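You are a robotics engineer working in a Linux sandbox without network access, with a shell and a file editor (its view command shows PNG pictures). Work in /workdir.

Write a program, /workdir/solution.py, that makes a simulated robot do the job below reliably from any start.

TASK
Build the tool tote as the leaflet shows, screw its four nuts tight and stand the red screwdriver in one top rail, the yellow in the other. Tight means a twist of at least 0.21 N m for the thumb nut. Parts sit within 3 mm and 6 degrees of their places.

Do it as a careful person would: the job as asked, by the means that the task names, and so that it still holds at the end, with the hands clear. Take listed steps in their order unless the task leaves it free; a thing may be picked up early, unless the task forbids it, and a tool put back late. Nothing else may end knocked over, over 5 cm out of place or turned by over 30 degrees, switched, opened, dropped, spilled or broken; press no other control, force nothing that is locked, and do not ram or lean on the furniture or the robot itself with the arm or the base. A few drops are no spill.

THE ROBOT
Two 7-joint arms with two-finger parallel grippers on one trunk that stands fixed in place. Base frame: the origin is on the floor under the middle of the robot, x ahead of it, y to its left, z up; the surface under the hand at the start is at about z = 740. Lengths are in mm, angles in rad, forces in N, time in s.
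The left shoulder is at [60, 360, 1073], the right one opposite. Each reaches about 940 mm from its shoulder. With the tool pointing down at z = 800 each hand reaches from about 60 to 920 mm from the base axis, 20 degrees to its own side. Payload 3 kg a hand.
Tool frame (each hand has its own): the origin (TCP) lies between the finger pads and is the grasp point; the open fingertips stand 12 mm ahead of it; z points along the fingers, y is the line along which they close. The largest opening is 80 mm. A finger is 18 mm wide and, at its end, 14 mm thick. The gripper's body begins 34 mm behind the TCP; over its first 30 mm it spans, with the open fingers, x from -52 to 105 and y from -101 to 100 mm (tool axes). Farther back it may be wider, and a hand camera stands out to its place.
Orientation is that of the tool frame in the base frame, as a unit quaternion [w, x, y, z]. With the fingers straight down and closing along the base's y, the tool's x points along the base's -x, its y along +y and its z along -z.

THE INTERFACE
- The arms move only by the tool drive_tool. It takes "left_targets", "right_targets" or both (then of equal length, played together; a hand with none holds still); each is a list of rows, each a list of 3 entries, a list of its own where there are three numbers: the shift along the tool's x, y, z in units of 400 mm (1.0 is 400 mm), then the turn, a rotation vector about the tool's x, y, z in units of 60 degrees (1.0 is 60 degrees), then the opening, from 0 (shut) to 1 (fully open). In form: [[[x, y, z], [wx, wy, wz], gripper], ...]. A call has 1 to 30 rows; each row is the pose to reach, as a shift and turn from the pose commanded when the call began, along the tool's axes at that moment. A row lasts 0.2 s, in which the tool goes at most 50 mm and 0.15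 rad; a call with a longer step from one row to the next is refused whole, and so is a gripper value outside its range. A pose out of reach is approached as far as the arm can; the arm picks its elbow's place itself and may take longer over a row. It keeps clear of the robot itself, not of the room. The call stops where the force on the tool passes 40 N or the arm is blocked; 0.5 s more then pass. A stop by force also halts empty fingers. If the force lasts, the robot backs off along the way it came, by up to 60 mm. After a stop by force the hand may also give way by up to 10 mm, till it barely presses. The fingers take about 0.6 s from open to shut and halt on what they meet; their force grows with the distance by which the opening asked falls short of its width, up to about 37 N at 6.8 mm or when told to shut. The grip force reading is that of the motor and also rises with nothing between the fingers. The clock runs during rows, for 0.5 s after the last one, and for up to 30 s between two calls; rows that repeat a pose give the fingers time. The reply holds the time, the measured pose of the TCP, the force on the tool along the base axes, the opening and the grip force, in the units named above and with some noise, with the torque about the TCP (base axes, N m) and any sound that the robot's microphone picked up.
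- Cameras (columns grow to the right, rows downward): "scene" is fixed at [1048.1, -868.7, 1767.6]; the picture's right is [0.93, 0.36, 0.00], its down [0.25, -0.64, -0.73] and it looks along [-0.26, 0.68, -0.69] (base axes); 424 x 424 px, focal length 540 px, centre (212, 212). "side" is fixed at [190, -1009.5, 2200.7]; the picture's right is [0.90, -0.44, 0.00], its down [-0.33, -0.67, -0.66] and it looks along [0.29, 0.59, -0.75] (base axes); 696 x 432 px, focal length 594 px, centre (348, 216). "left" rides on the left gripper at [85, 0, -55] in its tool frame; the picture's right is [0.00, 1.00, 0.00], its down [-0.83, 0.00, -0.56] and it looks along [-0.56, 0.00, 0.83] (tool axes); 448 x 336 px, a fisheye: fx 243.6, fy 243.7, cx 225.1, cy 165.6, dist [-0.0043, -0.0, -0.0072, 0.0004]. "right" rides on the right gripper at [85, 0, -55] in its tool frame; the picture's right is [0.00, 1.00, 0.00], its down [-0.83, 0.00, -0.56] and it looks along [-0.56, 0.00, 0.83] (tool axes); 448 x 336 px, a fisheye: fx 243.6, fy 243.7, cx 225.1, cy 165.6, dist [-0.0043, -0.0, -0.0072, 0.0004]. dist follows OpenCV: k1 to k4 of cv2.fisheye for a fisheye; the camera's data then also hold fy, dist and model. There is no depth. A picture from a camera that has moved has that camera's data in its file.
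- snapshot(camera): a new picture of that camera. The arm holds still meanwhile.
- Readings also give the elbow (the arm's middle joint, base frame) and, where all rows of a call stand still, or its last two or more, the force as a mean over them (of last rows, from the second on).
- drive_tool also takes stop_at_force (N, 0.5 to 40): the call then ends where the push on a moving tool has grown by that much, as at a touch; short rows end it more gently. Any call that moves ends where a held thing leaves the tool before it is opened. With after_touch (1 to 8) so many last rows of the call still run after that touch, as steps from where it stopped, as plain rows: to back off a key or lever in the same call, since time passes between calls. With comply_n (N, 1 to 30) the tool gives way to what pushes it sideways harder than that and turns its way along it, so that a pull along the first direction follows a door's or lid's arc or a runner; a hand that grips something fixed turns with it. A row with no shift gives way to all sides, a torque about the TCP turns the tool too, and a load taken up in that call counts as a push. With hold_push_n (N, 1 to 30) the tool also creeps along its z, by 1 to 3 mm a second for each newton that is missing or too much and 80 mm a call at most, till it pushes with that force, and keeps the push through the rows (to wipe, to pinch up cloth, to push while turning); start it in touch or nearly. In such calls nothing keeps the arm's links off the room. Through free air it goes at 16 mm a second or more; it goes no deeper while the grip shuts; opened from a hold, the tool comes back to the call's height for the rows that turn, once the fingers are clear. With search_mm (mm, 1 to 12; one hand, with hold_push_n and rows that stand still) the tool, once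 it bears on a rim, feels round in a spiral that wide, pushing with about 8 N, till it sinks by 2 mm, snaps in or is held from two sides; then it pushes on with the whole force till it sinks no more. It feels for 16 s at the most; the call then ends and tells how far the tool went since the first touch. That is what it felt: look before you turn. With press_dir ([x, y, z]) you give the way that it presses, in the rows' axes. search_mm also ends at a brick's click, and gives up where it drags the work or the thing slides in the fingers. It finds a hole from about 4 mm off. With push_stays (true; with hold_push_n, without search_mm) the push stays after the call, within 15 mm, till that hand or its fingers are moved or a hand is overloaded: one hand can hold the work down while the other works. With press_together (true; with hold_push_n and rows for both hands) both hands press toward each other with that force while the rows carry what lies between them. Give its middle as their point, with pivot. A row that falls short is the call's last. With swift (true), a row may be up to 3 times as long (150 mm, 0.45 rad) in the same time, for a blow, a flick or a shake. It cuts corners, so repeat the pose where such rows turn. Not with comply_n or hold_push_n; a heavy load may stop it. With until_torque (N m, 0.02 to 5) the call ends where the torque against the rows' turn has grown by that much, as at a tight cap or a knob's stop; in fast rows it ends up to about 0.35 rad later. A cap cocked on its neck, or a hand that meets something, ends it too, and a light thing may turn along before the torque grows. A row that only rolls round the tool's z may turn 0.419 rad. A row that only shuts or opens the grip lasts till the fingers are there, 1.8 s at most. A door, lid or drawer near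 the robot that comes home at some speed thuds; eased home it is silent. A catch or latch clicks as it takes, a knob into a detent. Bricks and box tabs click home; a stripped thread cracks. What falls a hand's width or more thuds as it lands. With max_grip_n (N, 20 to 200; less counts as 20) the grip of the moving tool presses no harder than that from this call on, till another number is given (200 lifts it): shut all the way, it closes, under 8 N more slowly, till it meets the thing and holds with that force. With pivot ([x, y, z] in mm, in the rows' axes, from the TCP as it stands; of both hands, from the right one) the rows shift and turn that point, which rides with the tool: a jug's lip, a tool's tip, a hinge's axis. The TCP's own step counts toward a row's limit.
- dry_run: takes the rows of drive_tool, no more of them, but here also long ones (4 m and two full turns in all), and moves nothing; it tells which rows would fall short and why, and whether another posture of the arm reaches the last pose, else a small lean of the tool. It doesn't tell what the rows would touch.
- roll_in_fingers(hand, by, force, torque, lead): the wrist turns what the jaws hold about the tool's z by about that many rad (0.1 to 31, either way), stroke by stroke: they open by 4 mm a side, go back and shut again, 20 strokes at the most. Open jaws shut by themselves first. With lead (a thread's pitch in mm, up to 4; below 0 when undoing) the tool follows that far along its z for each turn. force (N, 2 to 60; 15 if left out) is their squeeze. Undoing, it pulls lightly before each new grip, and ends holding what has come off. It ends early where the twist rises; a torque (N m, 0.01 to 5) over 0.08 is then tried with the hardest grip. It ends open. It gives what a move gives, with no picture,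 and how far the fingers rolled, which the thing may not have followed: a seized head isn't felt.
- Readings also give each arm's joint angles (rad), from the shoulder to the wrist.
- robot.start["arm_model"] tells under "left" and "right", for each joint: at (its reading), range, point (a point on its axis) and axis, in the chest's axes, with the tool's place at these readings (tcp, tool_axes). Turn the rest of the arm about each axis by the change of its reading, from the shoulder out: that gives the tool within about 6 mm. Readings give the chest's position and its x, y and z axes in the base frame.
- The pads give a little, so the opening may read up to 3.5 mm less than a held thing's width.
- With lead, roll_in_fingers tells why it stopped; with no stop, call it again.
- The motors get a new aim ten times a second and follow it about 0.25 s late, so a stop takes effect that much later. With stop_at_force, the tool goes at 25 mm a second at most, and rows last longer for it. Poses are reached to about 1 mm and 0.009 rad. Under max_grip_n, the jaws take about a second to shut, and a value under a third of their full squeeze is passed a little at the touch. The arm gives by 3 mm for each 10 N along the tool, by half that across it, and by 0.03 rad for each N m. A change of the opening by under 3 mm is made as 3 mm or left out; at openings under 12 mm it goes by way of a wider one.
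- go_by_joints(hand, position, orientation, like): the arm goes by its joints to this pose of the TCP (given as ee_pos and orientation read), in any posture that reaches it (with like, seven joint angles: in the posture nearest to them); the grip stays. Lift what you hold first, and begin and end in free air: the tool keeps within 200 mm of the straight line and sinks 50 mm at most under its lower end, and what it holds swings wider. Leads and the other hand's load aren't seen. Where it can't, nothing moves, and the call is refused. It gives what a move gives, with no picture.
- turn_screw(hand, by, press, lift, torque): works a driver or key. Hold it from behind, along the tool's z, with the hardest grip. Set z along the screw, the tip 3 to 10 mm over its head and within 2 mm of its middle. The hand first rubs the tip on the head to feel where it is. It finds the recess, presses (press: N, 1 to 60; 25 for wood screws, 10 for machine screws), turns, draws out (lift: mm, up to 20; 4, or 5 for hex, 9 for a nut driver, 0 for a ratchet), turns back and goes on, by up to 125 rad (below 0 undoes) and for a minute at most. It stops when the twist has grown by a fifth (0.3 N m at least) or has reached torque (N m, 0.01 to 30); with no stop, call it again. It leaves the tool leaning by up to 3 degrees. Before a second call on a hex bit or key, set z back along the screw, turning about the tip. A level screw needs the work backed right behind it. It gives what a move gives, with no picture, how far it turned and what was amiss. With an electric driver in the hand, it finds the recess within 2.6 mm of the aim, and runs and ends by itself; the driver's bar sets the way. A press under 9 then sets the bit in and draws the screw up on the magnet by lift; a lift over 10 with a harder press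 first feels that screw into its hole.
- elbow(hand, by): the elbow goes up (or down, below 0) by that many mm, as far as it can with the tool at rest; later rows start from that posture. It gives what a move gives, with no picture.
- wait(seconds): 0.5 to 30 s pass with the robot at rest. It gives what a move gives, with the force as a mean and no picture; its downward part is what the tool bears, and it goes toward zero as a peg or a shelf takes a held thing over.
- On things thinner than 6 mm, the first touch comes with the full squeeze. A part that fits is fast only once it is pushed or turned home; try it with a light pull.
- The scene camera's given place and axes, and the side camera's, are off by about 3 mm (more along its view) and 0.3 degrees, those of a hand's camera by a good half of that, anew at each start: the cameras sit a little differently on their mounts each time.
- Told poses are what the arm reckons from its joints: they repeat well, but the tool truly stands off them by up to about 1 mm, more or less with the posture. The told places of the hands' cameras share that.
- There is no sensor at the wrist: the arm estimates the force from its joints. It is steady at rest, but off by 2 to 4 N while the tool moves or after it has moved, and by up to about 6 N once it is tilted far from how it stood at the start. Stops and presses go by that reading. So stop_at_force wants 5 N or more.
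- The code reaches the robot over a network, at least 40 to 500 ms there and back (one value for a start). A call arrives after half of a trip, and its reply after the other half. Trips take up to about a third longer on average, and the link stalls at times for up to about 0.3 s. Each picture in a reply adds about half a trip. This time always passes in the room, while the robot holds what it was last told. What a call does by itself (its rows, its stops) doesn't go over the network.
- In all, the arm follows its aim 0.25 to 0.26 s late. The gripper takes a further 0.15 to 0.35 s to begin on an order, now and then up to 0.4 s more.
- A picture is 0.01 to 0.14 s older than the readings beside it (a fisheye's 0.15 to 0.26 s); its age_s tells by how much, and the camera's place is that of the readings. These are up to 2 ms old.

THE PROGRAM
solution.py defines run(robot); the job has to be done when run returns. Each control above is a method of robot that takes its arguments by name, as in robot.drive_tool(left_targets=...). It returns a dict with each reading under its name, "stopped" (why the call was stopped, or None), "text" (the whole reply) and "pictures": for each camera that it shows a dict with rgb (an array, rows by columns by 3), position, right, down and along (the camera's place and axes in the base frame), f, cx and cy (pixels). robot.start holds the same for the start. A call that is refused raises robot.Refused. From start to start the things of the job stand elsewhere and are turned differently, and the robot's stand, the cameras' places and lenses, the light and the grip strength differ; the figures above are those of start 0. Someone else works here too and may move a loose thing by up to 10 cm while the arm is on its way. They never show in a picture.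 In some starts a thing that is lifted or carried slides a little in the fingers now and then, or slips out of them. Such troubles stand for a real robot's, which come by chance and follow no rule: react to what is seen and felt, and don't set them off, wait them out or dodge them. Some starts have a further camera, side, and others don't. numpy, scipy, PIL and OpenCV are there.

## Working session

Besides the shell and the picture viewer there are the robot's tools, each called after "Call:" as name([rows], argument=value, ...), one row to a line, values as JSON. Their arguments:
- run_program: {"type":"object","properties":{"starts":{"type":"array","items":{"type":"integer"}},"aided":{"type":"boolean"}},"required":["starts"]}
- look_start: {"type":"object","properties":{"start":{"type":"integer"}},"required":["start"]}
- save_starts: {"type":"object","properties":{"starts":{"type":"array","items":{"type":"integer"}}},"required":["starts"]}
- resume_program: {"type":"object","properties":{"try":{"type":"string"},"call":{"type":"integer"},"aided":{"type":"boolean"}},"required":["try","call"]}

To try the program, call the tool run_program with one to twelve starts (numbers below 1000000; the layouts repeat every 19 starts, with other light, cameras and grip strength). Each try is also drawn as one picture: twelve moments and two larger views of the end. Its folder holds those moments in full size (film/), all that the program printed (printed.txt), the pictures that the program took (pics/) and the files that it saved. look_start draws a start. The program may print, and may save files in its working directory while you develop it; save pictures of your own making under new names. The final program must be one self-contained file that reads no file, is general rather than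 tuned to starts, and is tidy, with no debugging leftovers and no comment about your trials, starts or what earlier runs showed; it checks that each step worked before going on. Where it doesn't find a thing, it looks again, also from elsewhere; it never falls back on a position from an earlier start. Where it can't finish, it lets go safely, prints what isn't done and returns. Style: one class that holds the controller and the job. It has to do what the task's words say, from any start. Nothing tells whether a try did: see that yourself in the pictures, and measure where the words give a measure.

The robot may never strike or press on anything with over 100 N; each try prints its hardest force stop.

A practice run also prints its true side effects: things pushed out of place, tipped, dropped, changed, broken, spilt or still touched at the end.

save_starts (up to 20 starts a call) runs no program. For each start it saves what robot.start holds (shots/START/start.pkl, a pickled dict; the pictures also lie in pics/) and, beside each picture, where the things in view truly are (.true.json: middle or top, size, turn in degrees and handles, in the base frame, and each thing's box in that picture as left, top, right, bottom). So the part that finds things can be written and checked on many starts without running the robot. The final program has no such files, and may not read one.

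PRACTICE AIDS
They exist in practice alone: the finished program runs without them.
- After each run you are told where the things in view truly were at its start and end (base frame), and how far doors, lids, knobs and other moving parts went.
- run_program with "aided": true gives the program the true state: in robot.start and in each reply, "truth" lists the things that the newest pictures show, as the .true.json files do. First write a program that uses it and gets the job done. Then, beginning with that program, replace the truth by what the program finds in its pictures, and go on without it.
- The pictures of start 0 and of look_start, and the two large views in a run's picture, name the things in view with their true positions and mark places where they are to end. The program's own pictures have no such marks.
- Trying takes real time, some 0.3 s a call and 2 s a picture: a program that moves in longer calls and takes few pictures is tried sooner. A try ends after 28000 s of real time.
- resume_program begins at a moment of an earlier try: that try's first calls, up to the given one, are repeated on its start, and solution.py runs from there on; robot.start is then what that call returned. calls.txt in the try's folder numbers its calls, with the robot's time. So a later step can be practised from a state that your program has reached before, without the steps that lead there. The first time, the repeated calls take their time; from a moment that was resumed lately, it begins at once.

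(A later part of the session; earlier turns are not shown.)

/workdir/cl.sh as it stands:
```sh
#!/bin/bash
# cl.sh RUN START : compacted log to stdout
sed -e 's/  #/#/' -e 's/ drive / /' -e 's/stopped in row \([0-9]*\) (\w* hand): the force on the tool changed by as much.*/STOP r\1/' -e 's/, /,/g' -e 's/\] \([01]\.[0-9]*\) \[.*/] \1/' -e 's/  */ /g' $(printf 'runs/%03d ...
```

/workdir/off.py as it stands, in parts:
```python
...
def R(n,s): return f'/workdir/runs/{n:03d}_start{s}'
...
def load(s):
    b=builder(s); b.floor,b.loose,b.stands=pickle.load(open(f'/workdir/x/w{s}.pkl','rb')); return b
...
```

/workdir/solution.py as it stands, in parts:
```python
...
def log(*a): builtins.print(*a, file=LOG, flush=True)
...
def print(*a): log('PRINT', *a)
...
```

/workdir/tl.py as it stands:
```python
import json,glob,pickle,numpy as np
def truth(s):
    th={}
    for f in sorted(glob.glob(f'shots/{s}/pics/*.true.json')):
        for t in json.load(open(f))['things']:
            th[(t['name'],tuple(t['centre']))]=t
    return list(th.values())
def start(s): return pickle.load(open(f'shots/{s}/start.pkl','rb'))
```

Call:
run_program(starts=[39,40,41,43,44,45,46,48,49,51,53,54], aided=true)

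```text
start 39: the program ran to its end; ended at 995 s after 523 calls; force stops 0; side effects: none; picture: runs/020_start39/film.png
truly, at the start (base frame, mm): tote floor middle [730.0, 50.0, 793.0], turned -90.0 degrees; slotted corner post middle [873.0, -6.0, 777.0], turned -22.0 degrees; slotted corner post middle [588.0, -264.0, 777.0], turned 173.0 degrees; slotted corner post middle [605.0, -75.0, 777.0], turned 81.0 degrees; slotted corner post middle [824.0, -373.0, 777.0], turned 2.0 degrees; long side board middle [722.0, 360.0, 781.0], turned -99.0 degrees; short end board middle [586.0, 311.0, 781.0], turned -99.0 degrees; notched divider middle [648.0, 299.0, 783.0], turned -99.0 degrees; long side board middle [784.0, 350.0, 781.0], turned -99.0 degrees; short end board middle [609.0, 449.0, 781.0], turned -99.0 degrees; notched divider middle [671.0, 441.0, 783.0], turned -99.0 degrees; handle board middle [846.0, 340.0, 820.0], turned -99.0 degrees; top rail middle [757.0, -147.0, 745.0], turned -87.0 degrees; short screwdriver middle [942.0, -349.0, 812.0], turned -102.0 degrees; top rail middle [779.0, -276.0, 745.0], turned -93.0 degrees; short screwdriver middle [960.0, -264.0, 812.0], turned -102.0 degrees
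truly, at the end (base frame, mm): tote floor middle [730.0, 50.0, 793.0], turned -90.0 degrees; slotted corner post middle [873.0, -6.0, 777.0], turned -22.0 degrees; slotted corner post middle [670.0, -65.0, 791.0], turned 180.0 degrees; slotted corner post middle [632.0, 193.0, 767.0], turned 0.0 degrees; slotted corner post middle [790.0, -65.0, 791.0], turned 90.0 degrees; long side board middle [722.0, 360.0, 781.0], turned -99.0 degrees; short end board middle [586.0, 311.0, 781.0], turned -99.0 degrees; notched divider middle [646.0, 303.0, 783.0], turned -99.0 degrees; long side board middle [784.0, 350.0, 781.0], turned -99.0 degrees; short end board middle [609.0, 449.0, 781.0], turned -99.0 degrees; notched divider middle [671.0, 441.0, 783.0], turned -99.0 degrees; handle board middle [846.0, 340.0, 820.0], turned -99.0 degrees; top rail middle [757.0, -147.0, 745.0], turned -87.0 degrees; short screwdriver middle [942.0, -349.0, 812.0], turned -102.0 degrees; top rail middle [779.0, -276.0, 745.0], turned -93.0 degrees; short screwdriver middle [960.0, -264.0, 812.0], turned -102.0 degrees

start 40: the program ran to its end; ended at 1354 s after 748 calls; force stops 0; side effects: none; picture: runs/020_start40/film.png
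truly, at the start (base frame, mm): tote floor middle [815.0, 77.0, 793.0], turned 96.0 degrees; slotted corner post middle [652.0, 104.0, 777.0], turned 80.0 degrees; slotted corner post middle [610.0, 24.0, 777.0], turned 129.0 degrees; slotted corner post middle [650.0, -73.0, 777.0], turned -15.0 degrees; slotted corner post middle [638.0, -421.0, 777.0], turned 25.0 degrees; long side board middle [707.0, 398.0, 781.0], turned -81.0 degrees; short end board middle [593.0, 310.0, 781.0], turned -81.0 degrees; notched divider middle [656.0, 317.0, 783.0], turned -81.0 degrees; long side board middle [770.0, 408.0, 781.0], turned -81.0 degrees; short end board middle [572.0, 448.0, 781.0], turned -81.0 degrees; notched divider middle [634.0, 460.0, 783.0], turned -81.0 degrees; handle board middle [832.0, 417.0, 820.0], turned -81.0 degrees; top rail middle [665.0, -166.0, 745.0], turned 90.0 degrees; short screwdriver middle [876.0, -301.0, 812.0], turned -91.0 degrees; top rail middle [719.0, -238.0, 745.0], turned -91.0 degrees; short screwdriver middle [878.0, -213.0, 812.0], turned -91.0 degrees
truly, at the end (base frame, mm): tote floor middle [640.0, -52.0, 793.0], turned 97.0 degrees; slotted corner post middle [686.0, 69.0, 791.0], turned 97.0 degrees; slotted corner post middle [568.0, 55.0, 791.0], turned 97.0 degrees; slotted corner post middle [595.0, -174.0, 791.0], turned 7.0 degrees; slotted corner post middle [714.0, -159.0, 791.0], turned 7.0 degrees; long side board middle [700.0, -44.0, 793.0], turned -83.0 degrees; short end board middle [627.0, 62.0, 793.0], turned 7.0 degrees; notched divider middle [644.0, -82.0, 791.0], turned 7.0 degrees; long side board middle [582.0, -60.0, 793.0], turned -83.0 degrees; short end board middle [654.0, -166.0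, 793.0], turned 7.0 degrees; notched divider middle [637.0, -23.0, 791.0], turned -173.0 degrees; handle board middle [640.0, -53.0, 828.0], turned -83.0 degrees; top rail middle [653.0, -155.0, 833.0], turned -83.0 degrees; short screwdriver middle [629.0, 46.0, 845.0], turned -159.0 degrees; top rail middle [628.0, 51.0, 833.0], turned 97.0 degrees; short screwdriver middle [652.0, -151.0, 845.0], turned -10.0 degrees

start 41: the program ran to its end; ended at 615 s after 279 calls; force stops 0; side effects: none; picture: runs/020_start41/film.png
truly, at the start (base frame, mm): tote floor middle [720.0, 44.0, 793.0], turned 175.0 degrees; slotted corner post middle [552.0, -130.0, 777.0], turned -17.0 degrees; slotted corner post middle [801.0, -295.0, 777.0], turned -92.0 degrees; slotted corner post middle [884.0, -86.0, 777.0], turned 32.0 degrees; slotted corner post middle [758.0, -88.0, 777.0], turned 106.0 degrees; long side board middle [722.0, 360.0, 781.0], turned -92.0 degrees; short end board middle [594.0, 294.0, 781.0], turned -92.0 degrees; notched divider middle [657.0, 290.0, 783.0], turned -92.0 degrees; long side board middle [785.0, 358.0, 781.0], turned -92.0 degrees; short end board middle [598.0, 434.0, 781.0], turned -92.0 degrees; notched divider middle [661.0, 434.0, 783.0], turned -92.0 degrees; handle board middle [848.0, 356.0, 820.0], turned -92.0 degrees; top rail middle [722.0, -150.0, 745.0], turned 91.0 degrees; short screwdriver middle [882.0, -384.0, 812.0], turned -92.0 degrees; top rail middle [746.0, -220.0, 745.0], turned -89.0 degrees; short screwdriver middle [886.0, -296.0, 812.0], turned -92.0 degrees
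truly, at the end (base frame, mm): tote floor middle [720.0, 44.0, 793.0], turned 175.0 degrees; slotted corner post middle [610.0, 113.0, 791.0], turned -5.0 degrees; slotted corner post middle [801.0, -295.0, 777.0], turned -92.0 degrees; slotted corner post middle [884.0, -86.0, 777.0], turned 32.0 degrees; slotted corner post middle [600.0, -6.0, 791.0], turned 85.0 degrees; long side board middle [722.0, 360.0, 781.0], turned -92.0 degrees; short end board middle [594.0, 294.0, 781.0], turned -92.0 degrees; notched divider middle [657.0, 290.0, 783.0], turned -92.0 degrees; long side board middle [785.0, 358.0, 781.0], turned -92.0 degrees; short end board middle [598.0, 434.0, 781.0], turned -92.0 degrees; notched divider middle [661.0, 434.0, 783.0], turned -92.0 degrees; handle board middle [848.0, 356.0, 820.0], turned -92.0 degrees; top rail middle [661.0, -173.0, 750.0], turned 106.0 degrees; short screwdriver middle [882.0, -384.0, 812.0], turned -92.0 degrees; top rail middle [746.0, -220.0, 745.0], turned -88.0 degrees; short screwdriver middle [886.0, -296.0, 812.0], turned -92.0 degrees

start 43: the program ran to its end; ended at 728 s after 353 calls; force stops 0; side effects: none; picture: runs/020_start43/film.png
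truly, at the start (base frame, mm): tote floor middle [790.0, 95.0, 793.0], turned 93.0 degrees; slotted corner post middle [618.0, -79.0, 777.0], turned -35.0 degrees; slotted corner post middle [632.0, 31.0, 777.0], turned 164.0 degrees; slotted corner post middle [637.0, -257.0, 777.0], turned 117.0 degrees; slotted corner post middle [717.0, -250.0, 777.0], turned -78.0 degrees; long side board middle [722.0, 425.0, 781.0], turned -88.0 degrees; short end board middle [597.0, 352.0, 781.0], turned -88.0 degrees; notched divider middle [661.0, 352.0, 783.0], turned -88.0 degrees; long side board middle [785.0, 427.0, 781.0], turned -88.0 degrees; short end board middle [594.0, 492.0, 781.0], turned -88.0 degrees; notched divider middle [657.0, 496.0, 783.0], turned -88.0 degrees; handle board middle [848.0, 429.0, 820.0], turned -88.0 degrees; top rail middle [762.0, -92.0, 745.0], turned 89.0 degrees; short screwdriver middle [889.0, -263.0, 812.0], turned -97.0 degrees; top rail middle [763.0, -172.0, 745.0], turned -90.0 degrees; short screwdriver middle [899.0, -176.0, 812.0], turned -97.0 degrees
truly, at the end (base frame, mm): tote floor middle [790.0, 95.0, 793.0], turned 93.0 degrees; slotted corner post middle [736.0, -22.0, 791.0], turned 2.0 degrees; slotted corner post middle [724.0, 208.0, 791.0], turned 93.0 degrees; slotted corner post middle [637.0, -257.0, 777.0], turned 117.0 degrees; slotted corner post middle [717.0, -250.0, 777.0], turned -78.0 degrees; long side board middle [722.0, 425.0, 781.0], turned -88.0 degrees; short end board middle [597.0, 352.0, 781.0], turned -88.0 degrees; notched divider middle [661.0, 352.0, 783.0], turned -88.0 degrees; long side board middle [785.0, 427.0, 781.0], turned -88.0 degrees; short end board middle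 [594.0, 492.0, 781.0], turned -88.0 degrees; notched divider middle [657.0, 496.0, 783.0], turned -88.0 degrees; handle board middle [848.0, 429.0, 820.0], turned -88.0 degrees; top rail middle [629.0, -390.0, 745.0], turned 90.0 degrees; short screwdriver middle [889.0, -263.0, 812.0], turned -97.0 degrees; top rail middle [793.0, -133.0, 745.0], turned -91.0 degrees; short screwdriver middle [899.0, -176.0, 812.0], turned -97.0 degrees

start 44: the program ran to its end; ended at 1193 s after 721 calls; force stops 0; side effects: none; picture: runs/020_start44/film.png
truly, at the start (base frame, mm): tote floor middle [669.0, 160.0, 793.0], turned -178.0 degrees; slotted corner post middle [603.0, -269.0, 777.0], turned 131.0 degrees; slotted corner post middle [559.0, -106.0, 777.0], turned -33.0 degrees; slotted corner post middle [598.0, 20.0, 777.0], turned -101.0 degrees; slotted corner post middle [703.0, -263.0, 777.0], turned 159.0 degrees; long side board middle [719.0, 506.0, 781.0], turned -104.0 degrees; short end board middle [580.0, 470.0, 781.0], turned -104.0 degrees; notched divider middle [640.0, 452.0, 783.0], turned -104.0 degrees; long side board middle [780.0, 490.0, 781.0], turned -104.0 degrees; short end board middle [615.0, 605.0, 781.0], turned -104.0 degrees; notched divider middle [676.0, 592.0, 783.0], turned -104.0 degrees; handle board middle [841.0, 475.0, 820.0], turned -104.0 degrees; top rail middle [798.0, -27.0, 745.0], turned 117.0 degrees; short screwdriver middle [865.0, -224.0, 812.0], turned -125.0 degrees; top rail middle [686.0, -168.0, 745.0], turned 83.0 degrees; short screwdriver middle [915.0, -152.0, 812.0], turned -125.0 degrees
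truly, at the end (base frame, mm): tote floor middle [612.0, -26.0, 793.0], turned -92.0 degrees; slotted corner post middle [676.0, 87.0, 791.0], turned 178.0 degrees; slotted corner post middle [668.0, -143.0, 791.0], turned 88.0 degrees; slotted corner post middle [549.0, -139.0, 791.0], turned -2.0 degrees; slotted corner post middle [556.0, 91.0, 791.0], turned 178.0 degrees; long side board middle [672.0, -27.0, 793.0], turned -92.0 degrees; short end board middle [608.0, -140.0, 793.0], turned 178.0 degrees; notched divider middle [613.0, 4.0, 791.0], turned 178.0 degrees; long side board middle [553.0, -22.0, 793.0], turned 88.0 degrees; short end board middle [616.0, 89.0, 793.0], turned 178.0 degrees; notched divider middle [611.0, -56.0, 791.0], turned 178.0 degrees; handle board middle [612.0, -26.0, 828.0], turned -92.0 degrees; top rail middle [609.0, -130.0, 833.0], turned -92.0 degrees; short screwdriver middle [610.0, -125.0, 845.0], turned -52.0 degrees; top rail middle [616.0, 78.0, 833.0], turned 88.0 degrees; short screwdriver middle [616.0, 73.0, 845.0], turned -157.0 degrees

start 45: the program ran to its end; ended at 669 s after 408 calls; force stops 0; side effects: none; picture: runs/020_start45/film.png
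truly, at the start (base frame, mm): tote floor middle [766.0, 2.0, 793.0], turned -176.0 degrees; slotted corner post middle [888.0, -260.0, 777.0], turned -77.0 degrees; slotted corner post middle [567.0, -380.0, 777.0], turned 25.0 degrees; slotted corner post middle [655.0, -559.0, 777.0], turned -123.0 degrees; slotted corner post middle [587.0, -102.0, 777.0], turned -49.0 degrees; long side board middle [720.0, 280.0, 781.0], turned -76.0 degrees; short end board middle [614.0, 182.0, 781.0], turned -76.0 degrees; notched divider middle [676.0, 195.0, 783.0], turned -76.0 degrees; long side board middle [781.0, 296.0, 781.0], turned -76.0 degrees; short end board middle [581.0, 318.0, 781.0], turned -76.0 degrees; notched divider middle [641.0, 335.0, 783.0], turned -76.0 degrees; handle board middle [842.0, 311.0, 820.0], turned -76.0 degrees; top rail middle [704.0, -251.0, 745.0], turned 79.0 degrees; short screwdriver middle [773.0, -507.0, 812.0], turned -96.0 degrees; top rail middle [714.0, -347.0, 745.0], turned -93.0 degrees; short screwdriver middle [781.0, -420.0, 812.0], turned -96.0 degrees
truly, at the end (base frame, mm): tote floor middle [669.0, -87.0, 793.0], turned -118.0 degrees; slotted corner post middle [776.0, -14.0, 791.0], turned -28.0 degrees; slotted corner post middle [562.0, -159.0, 791.0], turned 61.0 degrees; slotted corner post middle [671.0, 43.0, 791.0], turned -119.0 degrees; slotted corner post middle [667.0, -216.0, 791.0], turned -28.0 degrees; long side board middle [617.0, -58.0, 793.0], turned -118.0 degrees; short end board middle [615.0, -187.0, 793.0], turned -28.0 degrees; notched divider middle [676.0, 195.0, 783.0], turned -76.0 degrees; long side board middle [781.0, 296.0, 781.0], turned -76.0 degrees; short end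 board middle [723.0, 14.0, 793.0], turned -28.0 degrees; notched divider middle [641.0, 335.0, 783.0], turned -76.0 degrees; handle board middle [842.0, 311.0, 820.0], turned -76.0 degrees; top rail middle [571.0, -351.0, 745.0], turned 180.0 degrees; short screwdriver middle [773.0, -507.0, 812.0], turned -96.0 degrees; top rail middle [714.0, -347.0, 745.0], turned -93.0 degrees; short screwdriver middle [781.0, -420.0, 812.0], turned -96.0 degrees

start 46: the program ran to its end; ended at 1235 s after 650 calls; force stops 0; side effects: none; picture: runs/020_start46/film.png
truly, at the start (base frame, mm): tote floor middle [736.0, 52.0, 793.0], turned -89.0 degrees; slotted corner post middle [611.0, -176.0, 777.0], turned -24.0 degrees; slotted corner post middle [650.0, -284.0, 777.0], turned -35.0 degrees; slotted corner post middle [903.0, -133.0, 777.0], turned 110.0 degrees; slotted corner post middle [618.0, -472.0, 777.0], turned 133.0 degrees; long side board middle [744.0, 372.0, 781.0], turned -77.0 degrees; short end board middle [636.0, 276.0, 781.0], turned -77.0 degrees; notched divider middle [698.0, 288.0, 783.0], turned -77.0 degrees; long side board middle [805.0, 385.0, 781.0], turned -77.0 degrees; short end board middle [605.0, 413.0, 781.0], turned -77.0 degrees; notched divider middle [667.0, 428.0, 783.0], turned -77.0 degrees; handle board middle [867.0, 399.0, 820.0], turned -77.0 degrees; top rail middle [744.0, -187.0, 745.0], turned -103.0 degrees; short screwdriver middle [951.0, -326.0, 812.0], turned -92.0 degrees; top rail middle [906.0, -450.0, 745.0], turned -88.0 degrees; short screwdriver middle [953.0, -238.0, 812.0], turned -92.0 degrees
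truly, at the end (base frame, mm): tote floor middle [639.0, 22.0, 793.0], turned -84.0 degrees; slotted corner post middle [710.0, -86.0, 791.0], turned 7.0 degrees; slotted corner post middle [591.0, -98.0, 791.0], turned 6.0 degrees; slotted corner post middle [686.0, 143.0, 791.0], turned 96.0 degrees; slotted corner post middle [567.0, 131.0, 791.0], turned 96.0 degrees; long side board middle [698.0, 30.0, 793.0], turned -84.0 degrees; short end board middle [626.0, 137.0, 793.0], turned 6.0 degrees; notched divider middle [641.0, -7.0, 791.0], turned 6.0 degrees; long side board middle [579.0, 18.0, 793.0], turned -84.0 degrees; short end board middle [651.0, -92.0, 793.0], turned 6.0 degrees; notched divider middle [635.0, 52.0, 791.0], turned 6.0 degrees; handle board middle [638.0, 23.0, 828.0], turned -84.0 degrees; top rail middle [649.0, -81.0, 833.0], turned -84.0 degrees; short screwdriver middle [650.0, -76.0, 845.0], turned -10.0 degrees; top rail middle [628.0, 126.0, 833.0], turned 96.0 degrees; short screwdriver middle [628.0, 121.0, 845.0], turned -101.0 degrees

start 48: the program ran to its end; ended at 1530 s after 770 calls; force stops 0; side effects: none; picture: runs/020_start48/film.png
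truly, at the start (base frame, mm): tote floor middle [730.0, 150.0, 793.0], turned -90.0 degrees; slotted corner post middle [679.0, -78.0, 777.0], turned 157.0 degrees; slotted corner post middle [638.0, -293.0, 777.0], turned -124.0 degrees; slotted corner post middle [736.0, -240.0, 777.0], turned 173.0 degrees; slotted corner post middle [667.0, -224.0, 777.0], turned 103.0 degrees; long side board middle [763.0, 471.0, 781.0], turned -85.0 degrees; short end board middle [643.0, 391.0, 781.0], turned -85.0 degrees; notched divider middle [706.0, 394.0, 783.0], turned -85.0 degrees; long side board middle [826.0, 476.0, 781.0], turned -85.0 degrees; short end board middle [632.0, 530.0, 781.0], turned -85.0 degrees; notched divider middle [694.0, 537.0, 783.0], turned -85.0 degrees; handle board middle [889.0, 481.0, 820.0], turned -85.0 degrees; top rail middle [573.0, 215.0, 745.0], turned -176.0 degrees; short screwdriver middle [831.0, -189.0, 812.0], turned -104.0 degrees; top rail middle [590.0, -141.0, 745.0], turned 170.0 degrees; short screwdriver middle [852.0, -104.0, 812.0], turned -104.0 degrees
truly, at the end (base frame, mm): tote floor middle [604.0, -22.0, 793.0], turned -88.0 degrees; slotted corner post middle [549.0, -140.0, 791.0], turned -179.0 degrees; slotted corner post middle [540.0, 91.0, 791.0], turned -88.0 degrees; slotted corner post middle [668.0, -135.0, 791.0], turned -177.0 degrees; slotted corner post middle [659.0, 95.0, 791.0], turned -178.0 degrees; long side board middle [664.0, -19.0, 793.0], turned -88.0 degrees; short end board middle [599.0, 93.0, 793.0], turned 2.0 degrees; notched divider middle [603.0, 8.0, 791.0], turned -178.0 degrees; long side board middle [545.0, -24.0, 793.0], turned 92.0 degrees; short end board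 middle [609.0, -137.0, 793.0], turned 2.0 degrees; notched divider middle [605.0, -52.0, 791.0], turned -178.0 degrees; handle board middle [604.0, -22.0, 828.0], turned 92.0 degrees; top rail middle [608.0, -126.0, 833.0], turned -88.0 degrees; short screwdriver middle [608.0, -121.0, 845.0], turned -57.0 degrees; top rail middle [600.0, 81.0, 833.0], turned 92.0 degrees; short screwdriver middle [600.0, 76.0, 845.0], turned -146.0 degrees

start 49: the program ran to its end; ended at 1167 s after 687 calls; force stops 0; side effects: none; picture: runs/020_start49/film.png
truly, at the start (base frame, mm): tote floor middle [758.0, 44.0, 793.0], turned 176.0 degrees; slotted corner post middle [577.0, -143.0, 777.0], turned -82.0 degrees; slotted corner post middle [662.0, -325.0, 777.0], turned 31.0 degrees; slotted corner post middle [584.0, -85.0, 777.0], turned 176.0 degrees; slotted corner post middle [726.0, -328.0, 777.0], turned 35.0 degrees; long side board middle [718.0, 333.0, 781.0], turned -74.0 degrees; short end board middle [616.0, 231.0, 781.0], turned -74.0 degrees; notched divider middle [677.0, 246.0, 783.0], turned -74.0 degrees; long side board middle [779.0, 350.0, 781.0], turned -74.0 degrees; short end board middle [578.0, 366.0, 781.0], turned -74.0 degrees; notched divider middle [638.0, 385.0, 783.0], turned -74.0 degrees; handle board middle [839.0, 367.0, 820.0], turned -74.0 degrees; top rail middle [757.0, -140.0, 745.0], turned 109.0 degrees; short screwdriver middle [861.0, -343.0, 812.0], turned -114.0 degrees; top rail middle [711.0, -242.0, 745.0], turned -88.0 degrees; short screwdriver middle [896.0, -263.0, 812.0], turned -114.0 degrees
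truly, at the end (base frame, mm): tote floor middle [652.0, -23.0, 793.0], turned -110.0 degrees; slotted corner post middle [556.0, -110.0, 791.0], turned -20.0 degrees; slotted corner post middle [636.0, 106.0, 791.0], turned -20.0 degrees; slotted corner post middle [669.0, -151.0, 791.0], turned -110.0 degrees; slotted corner post middle [748.0, 65.0, 791.0], turned 70.0 degrees; long side board middle [596.0, -2.0, 793.0], turned -110.0 degrees; short end board middle [613.0, -130.0, 793.0], turned -20.0 degrees; notched divider middle [642.0, -51.0, 791.0], turned -20.0 degrees; long side board middle [708.0, -43.0, 793.0], turned -110.0 degrees; short end board middle [691.0, 85.0, 793.0], turned -20.0 degrees; notched divider middle [663.0, 5.0, 791.0], turned -20.0 degrees; handle board middle [652.0, -23.0, 828.0], turned -110.0 degrees; top rail middle [617.0, -121.0, 833.0], turned -110.0 degrees; short screwdriver middle [619.0, -115.0, 845.0], turned -74.0 degrees; top rail middle [689.0, 75.0, 833.0], turned 70.0 degrees; short screwdriver middle [688.0, 70.0, 845.0], turned -119.0 degrees

start 51: the program ran to its end; ended at 1338 s after 729 calls; force stops 1, the hardest at 42 N; side effects: none; picture: runs/020_start51/film.png
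truly, at the start (base frame, mm): tote floor middle [722.0, 66.0, 793.0], turned -178.0 degrees; slotted corner post middle [842.0, -368.0, 777.0], turned -21.0 degrees; slotted corner post middle [861.0, -72.0, 777.0], turned 2.0 degrees; slotted corner post middle [590.0, -376.0, 777.0], turned -169.0 degrees; slotted corner post middle [782.0, -74.0, 777.0], turned -127.0 degrees; long side board middle [718.0, 339.0, 781.0], turned -94.0 degrees; short end board middle [588.0, 278.0, 781.0], turned -94.0 degrees; notched divider middle [650.0, 272.0, 783.0], turned -94.0 degrees; long side board middle [781.0, 335.0, 781.0], turned -94.0 degrees; short end board middle [597.0, 418.0, 781.0], turned -94.0 degrees; notched divider middle [660.0, 415.0, 783.0], turned -94.0 degrees; handle board middle [844.0, 331.0, 820.0], turned -94.0 degrees; top rail middle [784.0, -169.0, 745.0], turned 95.0 degrees; short screwdriver middle [927.0, -315.0, 812.0], turned -76.0 degrees; top rail middle [719.0, -301.0, 745.0], turned 150.0 degrees; short screwdriver middle [906.0, -230.0, 812.0], turned -76.0 degrees
truly, at the end (base frame, mm): tote floor middle [637.0, -11.0, 793.0], turned -104.0 degrees; slotted corner post middle [607.0, 115.0, 791.0], turned -104.0 degrees; slotted corner post middle [723.0, 86.0, 791.0], turned -14.0 degrees; slotted corner post middle [668.0, -137.0, 791.0], turned -103.0 degrees; slotted corner post middle [552.0, -109.0, 791.0], turned -104.0 degrees; long side board middle [580.0, 4.0, 793.0], turned -104.0 degrees; short end board middle [611.0, -123.0, 793.0], turned -14.0 degrees; notched divider middle [645.0, 18.0, 791.0], turned -14.0 degrees; long side board middle [696.0, -25.0, 793.0], turned 76.0 degrees; short end board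 middle [664.0, 100.0, 793.0], turned -14.0 degrees; notched divider middle [630.0, -41.0, 791.0], turned -13.0 degrees; handle board middle [638.0, -11.0, 828.0], turned -104.0 degrees; top rail middle [612.0, -113.0, 833.0], turned -104.0 degrees; short screwdriver middle [614.0, -107.0, 845.0], turned -30.0 degrees; top rail middle [662.0, 90.0, 833.0], turned 76.0 degrees; short screwdriver middle [660.0, 85.0, 845.0], turned -60.0 degrees

start 53: the program ran to its end; ended at 1133 s after 581 calls; force stops 0; side effects: none; picture: runs/020_start53/film.png
truly, at the start (base frame, mm): tote floor middle [705.0, 18.0, 793.0], turned -86.0 degrees; slotted corner post middle [761.0, -348.0, 777.0], turned -98.0 degrees; slotted corner post middle [580.0, -133.0, 777.0], turned -79.0 degrees; slotted corner post middle [864.0, -149.0, 777.0], turned -126.0 degrees; slotted corner post middle [672.0, -407.0, 777.0], turned -94.0 degrees; long side board middle [742.0, 342.0, 781.0], turned -78.0 degrees; short end board middle [634.0, 247.0, 781.0], turned -78.0 degrees; notched divider middle [696.0, 259.0, 783.0], turned -78.0 degrees; long side board middle [803.0, 356.0, 781.0], turned -78.0 degrees; short end board middle [604.0, 384.0, 781.0], turned -78.0 degrees; notched divider middle [665.0, 399.0, 783.0], turned -78.0 degrees; handle board middle [865.0, 369.0, 820.0], turned -78.0 degrees; top rail middle [735.0, -191.0, 745.0], turned 79.0 degrees; short screwdriver middle [929.0, -360.0, 812.0], turned -96.0 degrees; top rail middle [723.0, -282.0, 745.0], turned -89.0 degrees; short screwdriver middle [939.0, -272.0, 812.0], turned -96.0 degrees
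truly, at the end (base frame, mm): tote floor middle [620.0, 14.0, 793.0], turned -93.0 degrees; slotted corner post middle [675.0, -103.0, 791.0], turned -93.0 degrees; slotted corner post middle [555.0, -98.0, 791.0], turned -91.0 degrees; slotted corner post middle [684.0, 127.0, 791.0], turned -92.0 degrees; slotted corner post middle [565.0, 132.0, 791.0], turned -93.0 degrees; long side board middle [560.0, 18.0, 793.0], turned -93.0 degrees; short end board middle [624.0, 129.0, 793.0], turned -3.0 degrees; notched divider middle [620.0, 44.0, 791.0], turned -2.0 degrees; long side board middle [679.0, 13.0, 793.0], turned -92.0 degrees; short end board middle [615.0, -100.0, 793.0], turned -2.0 degrees; notched divider middle [618.0, -16.0, 791.0], turned -2.0 degrees; handle board middle [619.0, 14.0, 828.0], turned -93.0 degrees; top rail middle [624.0, 118.0, 833.0], turned 87.0 degrees; short screwdriver middle [624.0, 113.0, 845.0], turned -69.0 degrees; top rail middle [614.0, -89.0, 833.0], turned -92.0 degrees; short screwdriver middle [615.0, -84.0, 845.0], turned -9.0 degrees

start 54: the program ran to its end; ended at 1049 s after 501 calls; force stops 0; side effects: none; picture: runs/020_start54/film.png
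truly, at the start (base frame, mm): tote floor middle [705.0, 59.0, 793.0], turned 14.0 degrees; slotted corner post middle [593.0, -344.0, 777.0], turned -168.0 degrees; slotted corner post middle [577.0, -216.0, 777.0], turned -6.0 degrees; slotted corner post middle [679.0, -443.0, 777.0], turned 164.0 degrees; slotted corner post middle [618.0, -137.0, 777.0], turned 64.0 degrees; long side board middle [710.0, 360.0, 781.0], turned -94.0 degrees; short end board middle [580.0, 298.0, 781.0], turned -94.0 degrees; notched divider middle [643.0, 292.0, 783.0], turned -94.0 degrees; long side board middle [773.0, 356.0, 781.0], turned -94.0 degrees; short end board middle [589.0, 438.0, 781.0], turned -94.0 degrees; notched divider middle [652.0, 436.0, 783.0], turned -94.0 degrees; handle board middle [836.0, 352.0, 820.0], turned -94.0 degrees; top rail middle [749.0, -115.0, 745.0], turned 89.0 degrees; short screwdriver middle [929.0, -311.0, 812.0], turned -90.0 degrees; top rail middle [715.0, -250.0, 745.0], turned 145.0 degrees; short screwdriver middle [929.0, -223.0, 812.0], turned -90.0 degrees
truly, at the end (base frame, mm): tote floor middle [705.0, 59.0, 793.0], turned 14.0 degrees; slotted corner post middle [593.0, -344.0, 777.0], turned -168.0 degrees; slotted corner post middle [646.0, -194.0, 755.0], turned -91.0 degrees; slotted corner post middle [679.0, -443.0, 777.0], turned 164.0 degrees; slotted corner post middle [607.0, -27.0, 791.0], turned 14.0 degrees; long side board middle [710.0, 360.0, 781.0], turned -94.0 degrees; short end board middle [580.0, 298.0, 781.0], turned -94.0 degrees; notched divider middle [643.0, 292.0, 783.0], turned -94.0 degrees; long side board middle [773.0, 356.0, 781.0], turned -94.0 degrees; short end board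 middle [589.0, 438.0, 781.0], turned -94.0 degrees; notched divider middle [652.0, 436.0, 783.0], turned -94.0 degrees; handle board middle [836.0, 352.0, 820.0], turned -94.0 degrees; top rail middle [749.0, -115.0, 745.0], turned 89.0 degrees; short screwdriver middle [929.0, -311.0, 812.0], turned -90.0 degrees; top rail middle [715.0, -250.0, 745.0], turned 145.0 degrees; short screwdriver middle [929.0, -223.0, 812.0], turned -90.0 degrees
```

```bash
cd /workdir; cat > tr.sh <<'E'
#!/bin/bash
# tr.sh RUN : troubles per start
for d in $(printf 'runs/%03d_start*' $1); do echo "## ${d#*start} $(grep -E '^PRINT (Not|The)' $d/log.txt | cut -c7-60)"; awk '/^== ck/{ck=$2" "$5" b"$7} /^  #[0-9]+ t=/{n=$1; last=$0} /^(TROUBLE|CRASH)/{sub(/TROUBLE /,""); sub(/build>/,""); sub(/step>/,""); s=$0; if (s==p) printf "+"; else printf "%s  %s %s %s", (p?"\n":""), ck, n, s; p=s} END{if(p) print ""}' $d/log.txt | cut -c1-170; done
E
chmod +x tr.sh; ./tr.sh 20
```

```text
## 39 Not done: 2 x corner post, 2 x short board, 2 x long b
  ck2 t=185.7 b2 #108 a corner post slipped out of the fingers put_in>bring_over>travel>drive>check_grip
  ck2 t=185.7 b2 #208 not all parts can be found take_stock>survey+++
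## 40 The tote is built.
  ck18 t=768.6 b12 #482 the tote is not where it was put_in>tote_in
## 41 Not done: 2 x corner post, 2 x short board, 2 x long b
  ck3 t=243.2 b2 #122 a top rail slipped out of the fingers bring_floor>clear_way>put_aside>set_down>travel>drive>check_grip
  ck4 t=330.8 b2 #159 a top rail is not where it was bring_floor>clear_way>make_room><genexpr>>slide_rail>come_to>sight+++
## 43 Not done: 2 x corner post, 2 x short board, 2 x long b
  ck7 t=348.5 b2 #173 a top rail is not where it was bring_floor>clear_way>put_aside>pick>take_hold>come_to>sight
  ck11 t=495.6 b2 #245 a top rail lies in the floor's way bring_floor>clear_way+++
## 44 The tote is built.
## 45 Not done: 1 x long board, 2 x divider, 1 x handle boar
  ck11 t=432.5 b7 #262 a long board can't be brought to its place step++++
## 46 The tote is built.
## 48 The tote is built.
  ck1 t=160.3 b1 #83 a corner post slipped out of the fingers put_in>bring_over>travel>drive>check_grip
  ck4 t=321.0 b2 #165 a top rail slipped out of the fingers bring_floor>clear_way>put_aside>pick>move>drive>check_grip
## 49 The tote is built.
  ck8 t=340.6 b5 #194 a short board is not where it was put_in>bring_over>pick>take_hold>come_to>sight
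## 51 The tote is built.
  ck21 t=1048.8 b15 #584 the right arm did not get where it was sent set_nut>line_up>settle>move>drive
## 53 The tote is built.
## 54 Not done: 3 x corner post, 2 x short board, 2 x long b
  ck1 t=161.3 b1 #84 a corner post slipped out of the fingers put_in>bring_over>travel>drive>check_grip
  ck1 t=161.3 b1 #186 not all parts can be found take_stock>survey+++
```

```bash
cd /workdir; for s in 39 41 48 54; do echo S$s; ./cl.sh 20 $s | grep -B4 "^TROUBLE.*slipped" | grep -v " pic " | sed -e 's/ T=\[[^]]*\]//' -e 's/stopped in row \([0-9]*\).*/LEFT r\1/' | cut -c1-110; done; ls runs/020_start39/film | head -20; python - <<'E'
from off import *
for s,k in ((39,0),(41,0),(54,0)):
    run=R(20,s); fs=sorted(glob.glob(run+'/p[0-9]*.pkl'))
    tr=pickle.load(open(fs[-1],'rb'))[3]
    print(s,len(fs),[t for t in tr if t['tilt']>2])
E
```

```text
S39
#106 t=204.9 l [2] p=[605.0,-74.3,805.8] F=[1.8,-2.0,1.3] w=29.9 g=20.9 
#107 t=206.2 l [3] p=[604.9,-74.0,827.8] F=[2.1,-2.2,-0.6] w=29.9 g=20.9 
#108 t=209.7 l [14] p=[669.0,169.0,943.8] F=[2.7,-2.5,0.3] w=0.0 g=16.5 LEFT r14
PRINT Taking stock again: a corner post slipped out of the fingers.
TROUBLE a corner post slipped out of the fingers build>step>put_in>bring_over>travel>drive>check_grip
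S41
#120 t=261.3 r [2] p=[651.9,-152.1,754.9] F=[-0.4,-0.7,-1.4] w=51.3 g=39.7 
#121 t=262.9 r [3] p=[652.5,-152.3,777.0] F=[-1.5,0.0,-3.8] w=51.3 g=39.9 
#122 t=265.1 r [15] p=[627.9,-233.1,850.4] F=[0.5,2.1,-1.0] w=0.0 g=22.2 LEFT r6
PRINT Taking stock again: a top rail slipped out of the fingers.
TROUBLE a top rail slipped out of the fingers build>step>bring_floor>clear_way>put_aside>set_down>travel>drive
S48
#81 t=174.2 r [2] p=[734.9,-241.5,805.4] F=[0.2,2.0,1.5] w=29.9 g=39.1 
#82 t=175.6 r [3] p=[734.8,-241.2,827.3] F=[-0.5,0.7,1.1] w=29.9 g=39.5 
#83 t=177.0 r [14] p=[735.7,-237.6,899.5] F=[0.6,1.1,1.6] w=0.0 g=21.5 LEFT r4
PRINT Taking stock again: a corner post slipped out of the fingers.
TROUBLE a corner post slipped out of the fingers build>step>put_in>bring_over>travel>drive>check_grip
--
#163 t=335.8 r [12,8] p=[600.4,-82.0,755.0] F=[-0.6,1.2,1.6] w=74.1 g=0.1 
#164 t=337.4 r [2] p=[600.4,-82.0,754.9] F=[-0.6,1.4,1.5] w=51.5 g=39.1 
#165 t=339.0 r [3] p=[600.2,-81.3,777.0] F=[-0.9,1.5,0.0] w=28.9 g=0.1 LEFT r3
PRINT Taking stock again: a top rail slipped out of the fingers.
TROUBLE a top rail slipped out of the fingers build>step>bring_floor>clear_way>put_aside>pick>move>drive>check
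S54
#82 t=173.7 r [2] p=[578.8,-216.6,805.8] F=[-0.3,-0.2,1.3] w=29.8 g=21.2 
#83 t=175.1 r [3] p=[578.3,-215.5,827.7] F=[-0.2,-1.4,-1.4] w=29.8 g=21.3 
#84 t=176.9 r [16] p=[578.5,-177.7,923.9] F=[0.7,-0.9,-0.3] w=0.0 g=16.8 LEFT r6
PRINT Taking stock again: a corner post slipped out of the fingers.
TROUBLE a corner post slipped out of the fingers build>step>put_in>bring_over>travel>drive>check_grip
00_0s.png
01_35s.png
02_60s.png
03_117s.png
04_162s.png
05_210s.png
06_307s.png
07_402s.png
08_555s.png
09_796s.png
10_887s.png
11_995s.png
39 228 [{'name': 'slotted corner post', 'centre': [632.0, 193.0, 767.0], 'size': [30.0, 30.0, 74.0], 'yaw': 0.0, 'tilt': 103, 'foot_top_z': [740.0, 794.0]}, {'name': 'notched divider', 'centre': [646.0, 303.0, 783.0], 'size': [111.0, 6.0, 74.0], 'yaw': -99.0, 'tilt': 5, 'foot_top_z': [746.0, 820.0]}]
41 107 [{'name': 'top rail', 'centre': [661.0, -173.0, 750.0], 'size': [52.0, 150.0, 10.0], 'yaw': 106.0, 'tilt': 11, 'foot_top_z': [740.0, 760.0]}]
54 223 [{'name': 'slotted corner post', 'centre': [646.0, -194.0, 755.0], 'size': [30.0, 30.0, 74.0], 'yaw': -91.0, 'tilt': 90, 'foot_top_z': [740.0, 770.0]}]
```

```bash
cd /workdir; for s in 39 40 41 43 44 45 46 48 49 51 53 54; do echo "S$s g=$(grep -m1 -oE 'w=(29|30)\.[0-9] g=[1-9][0-9]\.[0-9]' runs/020_start$s/log.txt | cut -d= -f3) $(grep -E '^stroke' runs/020_start$s/log.txt | tail -4 | cut -d' ' -f2- | tr '\n' ';') | $(grep -E '^height nut' runs/020_start$s/log.txt | cut -d' ' -f3 | tr '\n' ' ') | $(grep -E '^nut ' runs/020_start$s/log.txt | cut -d' ' -f2- | tr '\n' ';' | cut -c1-150)"; done
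for s in 40 44 45 46 48 49 51 53; do echo "S$s $(grep -E '^height [^n]' runs/020_start$s/log.txt | awk '{printf "%s%s:%s ", substr($2,1,2), ($3>0?$3:""), $4}')"; done
```

```text
S39 g=21.1  |  | 
S40 g=28.6 15 69 0;16 19 0;17 -15 1;18 -22 2; | 5.9 5.5 5.3 4.9  | 5.66 4.48 0.75;3.61 2.44 0.54;1.56 0.56 0.73;0.0 -1.62 0.51;0.0 -1.36 0.55;5.74 4.52 0.81;5.67 4.35 0.78;5.83 5.1 0.8;
S41 g=39.7  |  | 
S43 g=22.0  |  | 
S44 g=38.7 15 65 0;16 15 0;17 -6 1;18 -28 2; | 5.5 6.0 5.6 4.9  | 5.66 4.98 0.63;3.6 2.92 0.63;1.55 0.44 0.46;0.0 -0.52 0.83;0.0 -0.64 0.71;5.67 4.79 0.76;5.78 5.56 0.76;5.8 5.39 0.79;
S45 g=28.4  |  | 
S46 g=34.1 15 68 0;16 18 0;17 -17 1;18 -62 2; | 5.7 4.9 5.5 5.7  | 5.66 4.03 0.67;3.61 1.94 0.47;1.56 0.02 0.54;0.0 -0.62 0.66;0.0 -0.76 0.72;5.76 5.46 0.69;5.66 4.71 0.72;5.67 4.78 0.76;
S48 g=38.8 15 73 0;16 24 0;17 -14 1;18 -21 2; | 6.2 5.6 3.9 4.5  | 5.66 4.09 0.68;3.61 2.16 0.48;1.57 0.28 0.65;0.0 -0.73 0.62;0.0 -0.96 0.86;5.67 4.67 0.73;5.77 5.56 0.72;5.81 4.67 0.75;
S49 g=33.1 15 66 0;16 17 0;17 9 1;18 -5 2; | 7.0 7.0 6.8 5.6 6.0 5.7  | 5.66 5.6 0.72;3.6 3.52 0.62;1.55 1.32 0.68;0.03 -0.25 0.66;0.0 -0.39 0.77;5.66 4.92 0.66;5.82 4.77 0.79;5.66 5.04 0.68;
S51 g=38.9 16 50 0;17 0 0;18 -40 1;19 -50 2; | 5.5 6.2 4.8 5.4  | 5.67 4.79 0.77;3.67 3.01 0.61;1.67 1.27 0.75;0.0 -0.06 0.64;0.0 -1.19 0.6;5.67 5.24 0.62;5.81 5.32 0.71;5.77 5.15 0.65;
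S53 g=31.5 15 71 0;16 22 0;17 -18 1;18 -40 2; | 6.1 5.6 4.7 5.9  | 5.66 4.51 0.71;3.61 2.17 0.63;1.56 0.01 0.53;0.0 -0.57 0.57;0.0 -0.39 0.63;5.66 5.26 0.7;5.78 5.63 0.72;5.79 4.8 0.72;
S54 g=21.4  |  | 
S40 po:0.4 po:-0.2 po:0.1 po:-0.3 sh:1.3 sh:1.5 lo:1.2 lo:55.8 lo1:1.1 di:1.0 di:0.8 ha:0.6 ra:18.0 ra1:17.6 ra2:-0.3 ra:21.2 ra1:21.1 ra2:21.3 ra3:21.5 ra4:11.9 ra4:11.6 re:-1.4 ye:-2.2 
S44 po:0.4 po:0.9 po:1.2 po:1.2 sh:1.7 sh:0.8 lo:0.8 lo:0.6 di:1.8 di:1.7 ha:1.3 ra:-0.4 ra:20.2 ra1:19.9 ra2:19.9 ra3:19.3 ra4:1.5 re:0.1 ye:-0.2 
S45 po:-0.1 po:0.3 po:0.7 po:-0.1 sh:1.4 sh:0.8 lo:1.5 
S46 po:0.2 po:-0.0 po:1.3 po:0.6 sh:0.2 sh:0.7 lo:0.1 lo:-1.0 di:0.6 di:0.6 ha:0.1 ra:-0.2 ra:17.9 ra1:9.0 ra1:9.0 re:-0.6 ye:-1.3 
S48 po:0.4 po:-0.8 po:0.4 po:-0.7 sh:0.5 sh:0.8 lo:0.8 lo:0.4 di:0.4 di:0.9 ha:0.8 ra:0.5 ra:16.7 ra1:17.0 ra2:17.7 ra3:-1.8 re:-1.9 ye:-0.1 
S49 po:0.5 po:-0.0 po:0.7 po:-0.2 sh:1.4 sh:0.8 lo:0.7 lo:1.4 di:1.2 di:1.1 ha:0.9 ra:0.7 ra:-0.2 re:-0.5 ye:-1.4 
S51 po:0.3 po:-0.5 po:0.2 po:0.7 sh:1.9 sh:0.8 lo:-0.2 lo:0.5 di:1.4 di:1.5 ha:2.7 ha:1.1 ra:-0.3 ra:14.7 ra1:15.2 ra2:15.4 ra3:14.4 ra4:-2.8 re:0.8 ye:-0.9 
S53 po:0.1 po:-0.5 po:1.4 po:0.2 sh:0.5 sh:1.7 lo:0.5 lo:1.3 di:0.1 di:1.2 ha:1.5 ra:-0.4 ra:-1.0 re:-0.1 ye:-0.7 
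```

```bash
cd /workdir; python - <<'E'
import glob,re,collections,numpy as np
D=collections.defaultdict(list)
for f in glob.glob('runs/020_*/log.txt'):
    for l in open(f):
        m=re.match(r'(sight|held|seated|tote) (\w+) \[([^\]]*)\] ([\d.]+)',l)
        if m: D[m[1],m[2] if m[1]!='tote' else ''].append(float(m[4]))
for k in sorted(D): print(k[0],k[1],len(D[k]),np.percentile(D[k],[0,3,10,50]).round(2).tolist(),end='; ')
E
echo; for s in 43 49; do echo S$s; ./cl.sh 20 $s | grep -B7 -m1 "^TROUBLE" | sed -e 's/ T=\[[^]]*\]//' | cut -c1-110 | grep -v PRINT; done; echo S40;  ./cl.sh 20 40 | grep -B9 -m1 "^TROUBLE" | sed -e 's/ T=\[[^]]*\]//' | cut -c1-110| grep -v PRINT; echo S51;  ./cl.sh 20 51 | grep -B10 -m1 "^TROUBLE" | sed -e 's/ T=\[[^]]*\]//' | cut -c1-210| grep -v PRINT
```

```text
held divider 31 [0.66, 0.67, 0.68, 0.75]; held handle 19 [0.64, 0.64, 0.65, 0.71]; held long 44 [0.58, 0.59, 0.66, 0.73]; held nut 105 [0.14, 0.26, 0.6, 0.7]; held post 81 [0.72, 0.76, 0.78, 0.84]; held rail 66 [0.54, 0.66, 0.71, 0.84]; held red 16 [0.66, 0.66, 0.68, 0.78]; held short 37 [0.5, 0.67, 0.69, 0.78]; held yellow 14 [0.71, 0.71, 0.71, 0.76]; seated divider 14 [0.65, 0.66, 0.67, 0.73]; seated handle 7 [0.67, 0.67, 0.67, 0.69]; seated long 19 [0.31, 0.32, 0.35, 0.72]; seated nut 2 [0.22, 0.22, 0.23, 0.29]; seated post 168 [0.14, 0.17, 0.22, 0.28]; seated rail 14 [0.67, 0.73, 0.84, 0.9]; seated red 7 [0.61, 0.63, 0.67, 0.73]; seated short 17 [0.22, 0.41, 0.64, 0.7]; seated yellow 7 [0.59, 0.6, 0.63, 0.71]; sight divider 28 [0.62, 0.64, 0.67, 0.74]; sight handle 14 [0.57, 0.61, 0.67, 0.7]; sight long 44 [0.57, 0.64, 0.7, 0.84]; sight nut 107 [0.61, 0.63, 0.7, 0.81]; sight post 109 [0.65, 0.67, 0.71, 0.79]; sight rail 95 [0.09, 0.43, 0.82, 0.88]; sight red 16 [0.5, 0.52, 0.55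, 0.63]; sight short 33 [0.39, 0.51, 0.57, 0.72]; sight yellow 16 [0.51, 0.52, 0.54, 0.62]; tote  755 [0.32, 0.58, 0.67, 0.77]; 
S43
#171 t=355.1 r [19] p=[784.6,-170.9,861.2] F=[0.3,-0.6,1.9] w=74.5 g=0.0 
#172 pic 52 right
sight rail [ 0.23 -0.06 -0.23 -0. -0.03 0.15] 0.91
#173 t=357.4 r [5] p=[806.9,-171.2,799.5] F=[-0.5,-1.1,1.9] w=74.5 g=0.1 
#174 pic 53 right
sight rail [-0.21 -0.25 0.06 0. 0.04 -0.11] 0.09
TROUBLE a top rail is not where it was build>step>bring_floor>clear_way>put_aside>pick>take_hold>come_to>sight
S49
== ck8 call 192 t=340.6 built 5 cpu 21
#193 t=344.8 r [16] p=[428.9,-480.8,1050.2] F=[0.3,1.7,1.5] w=79.8 g=0.2 
#194 t=349.4 l [20] p=[576.1,365.2,917.8] F=[0.8,1.0,1.8] w=28.1 g=0.0 
#195 pic 59 left
rack [ 0.19 -0.17 0.02 -0.01 0.08 0.05] 0.67
sight short [ 0.25 -0.29 0.02 0.62 0.09 0.07] 0.39
TROUBLE a short board is not where it was build>step>put_in>bring_over>pick>take_hold>come_to>sight
S40
#479 t=833.4 r [12,7] p=[566.7,43.8,854.1] F=[0.0,-2.1,1.2] w=51.5 g=28.7 STOP r7
height rail 4 11.9
#480 t=834.7 r [8,7] p=[566.9,44.0,853.8] F=[-0.9,0.1,0.5] w=51.5 g=28.7 STOP r3
height rail 4 11.6
#481 t=836.3 r [2] p=[567.2,43.2,854.0] F=[-1.4,-1.6,0.8] w=63.5 g=0.0 
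#482 t=838.0 r [5] p=[574.1,44.7,898.4] F=[-0.6,-0.1,1.3] w=63.5 g=0.1 
#483 pic 138 right
tote right [-0.53 0.61 -0.21 0.33 -0. 0.13] 0.32
TROUBLE the tote is not where it was build>step>put_in>tote_in
S51
tote right [ 0.03 -0.58 0.76 0. 0.23 0.08] 0.71
held nut [-0.85 0.26 0.38 -0.03 -0.83 0. ] 0.65
held nut [-15.2 0.03 -10.79 0.02 25.52 -0.01] 0.85
miss 9.09 37.3
#580 t=1076.5 r [9] p=[598.4,116.2,888.1] F=[2.1,-0.2,3.1] w=27.0 g=38.9 
#581 t=1078.0 r [4] p=[598.5,115.9,859.7] F=[-3.1,-4.4,18.2] w=27.0 g=38.2 
#582 t=1079.1 r [2] p=[598.6,116.0,859.6] F=[-3.8,-7.3,28.0] w=27.0 g=39.1 
#583 t=1080.3 r [2] p=[598.7,116.0,858.9] F=[-4.4,-7.6,36.9] w=27.4 g=39.5 
#584 t=1081.3 r [2] p=[597.7,116.2,858.2] F=[-2.4,-2.9,6.1] w=27.0 g=39.2 stopped in row 2 (right hand): the force on the tool passed its limit at 42 N (the readings are from after the stop); the commanded pose
TROUBLE the right arm did not get where it was sent build>step>set_nut>line_up>settle>move>drive
```

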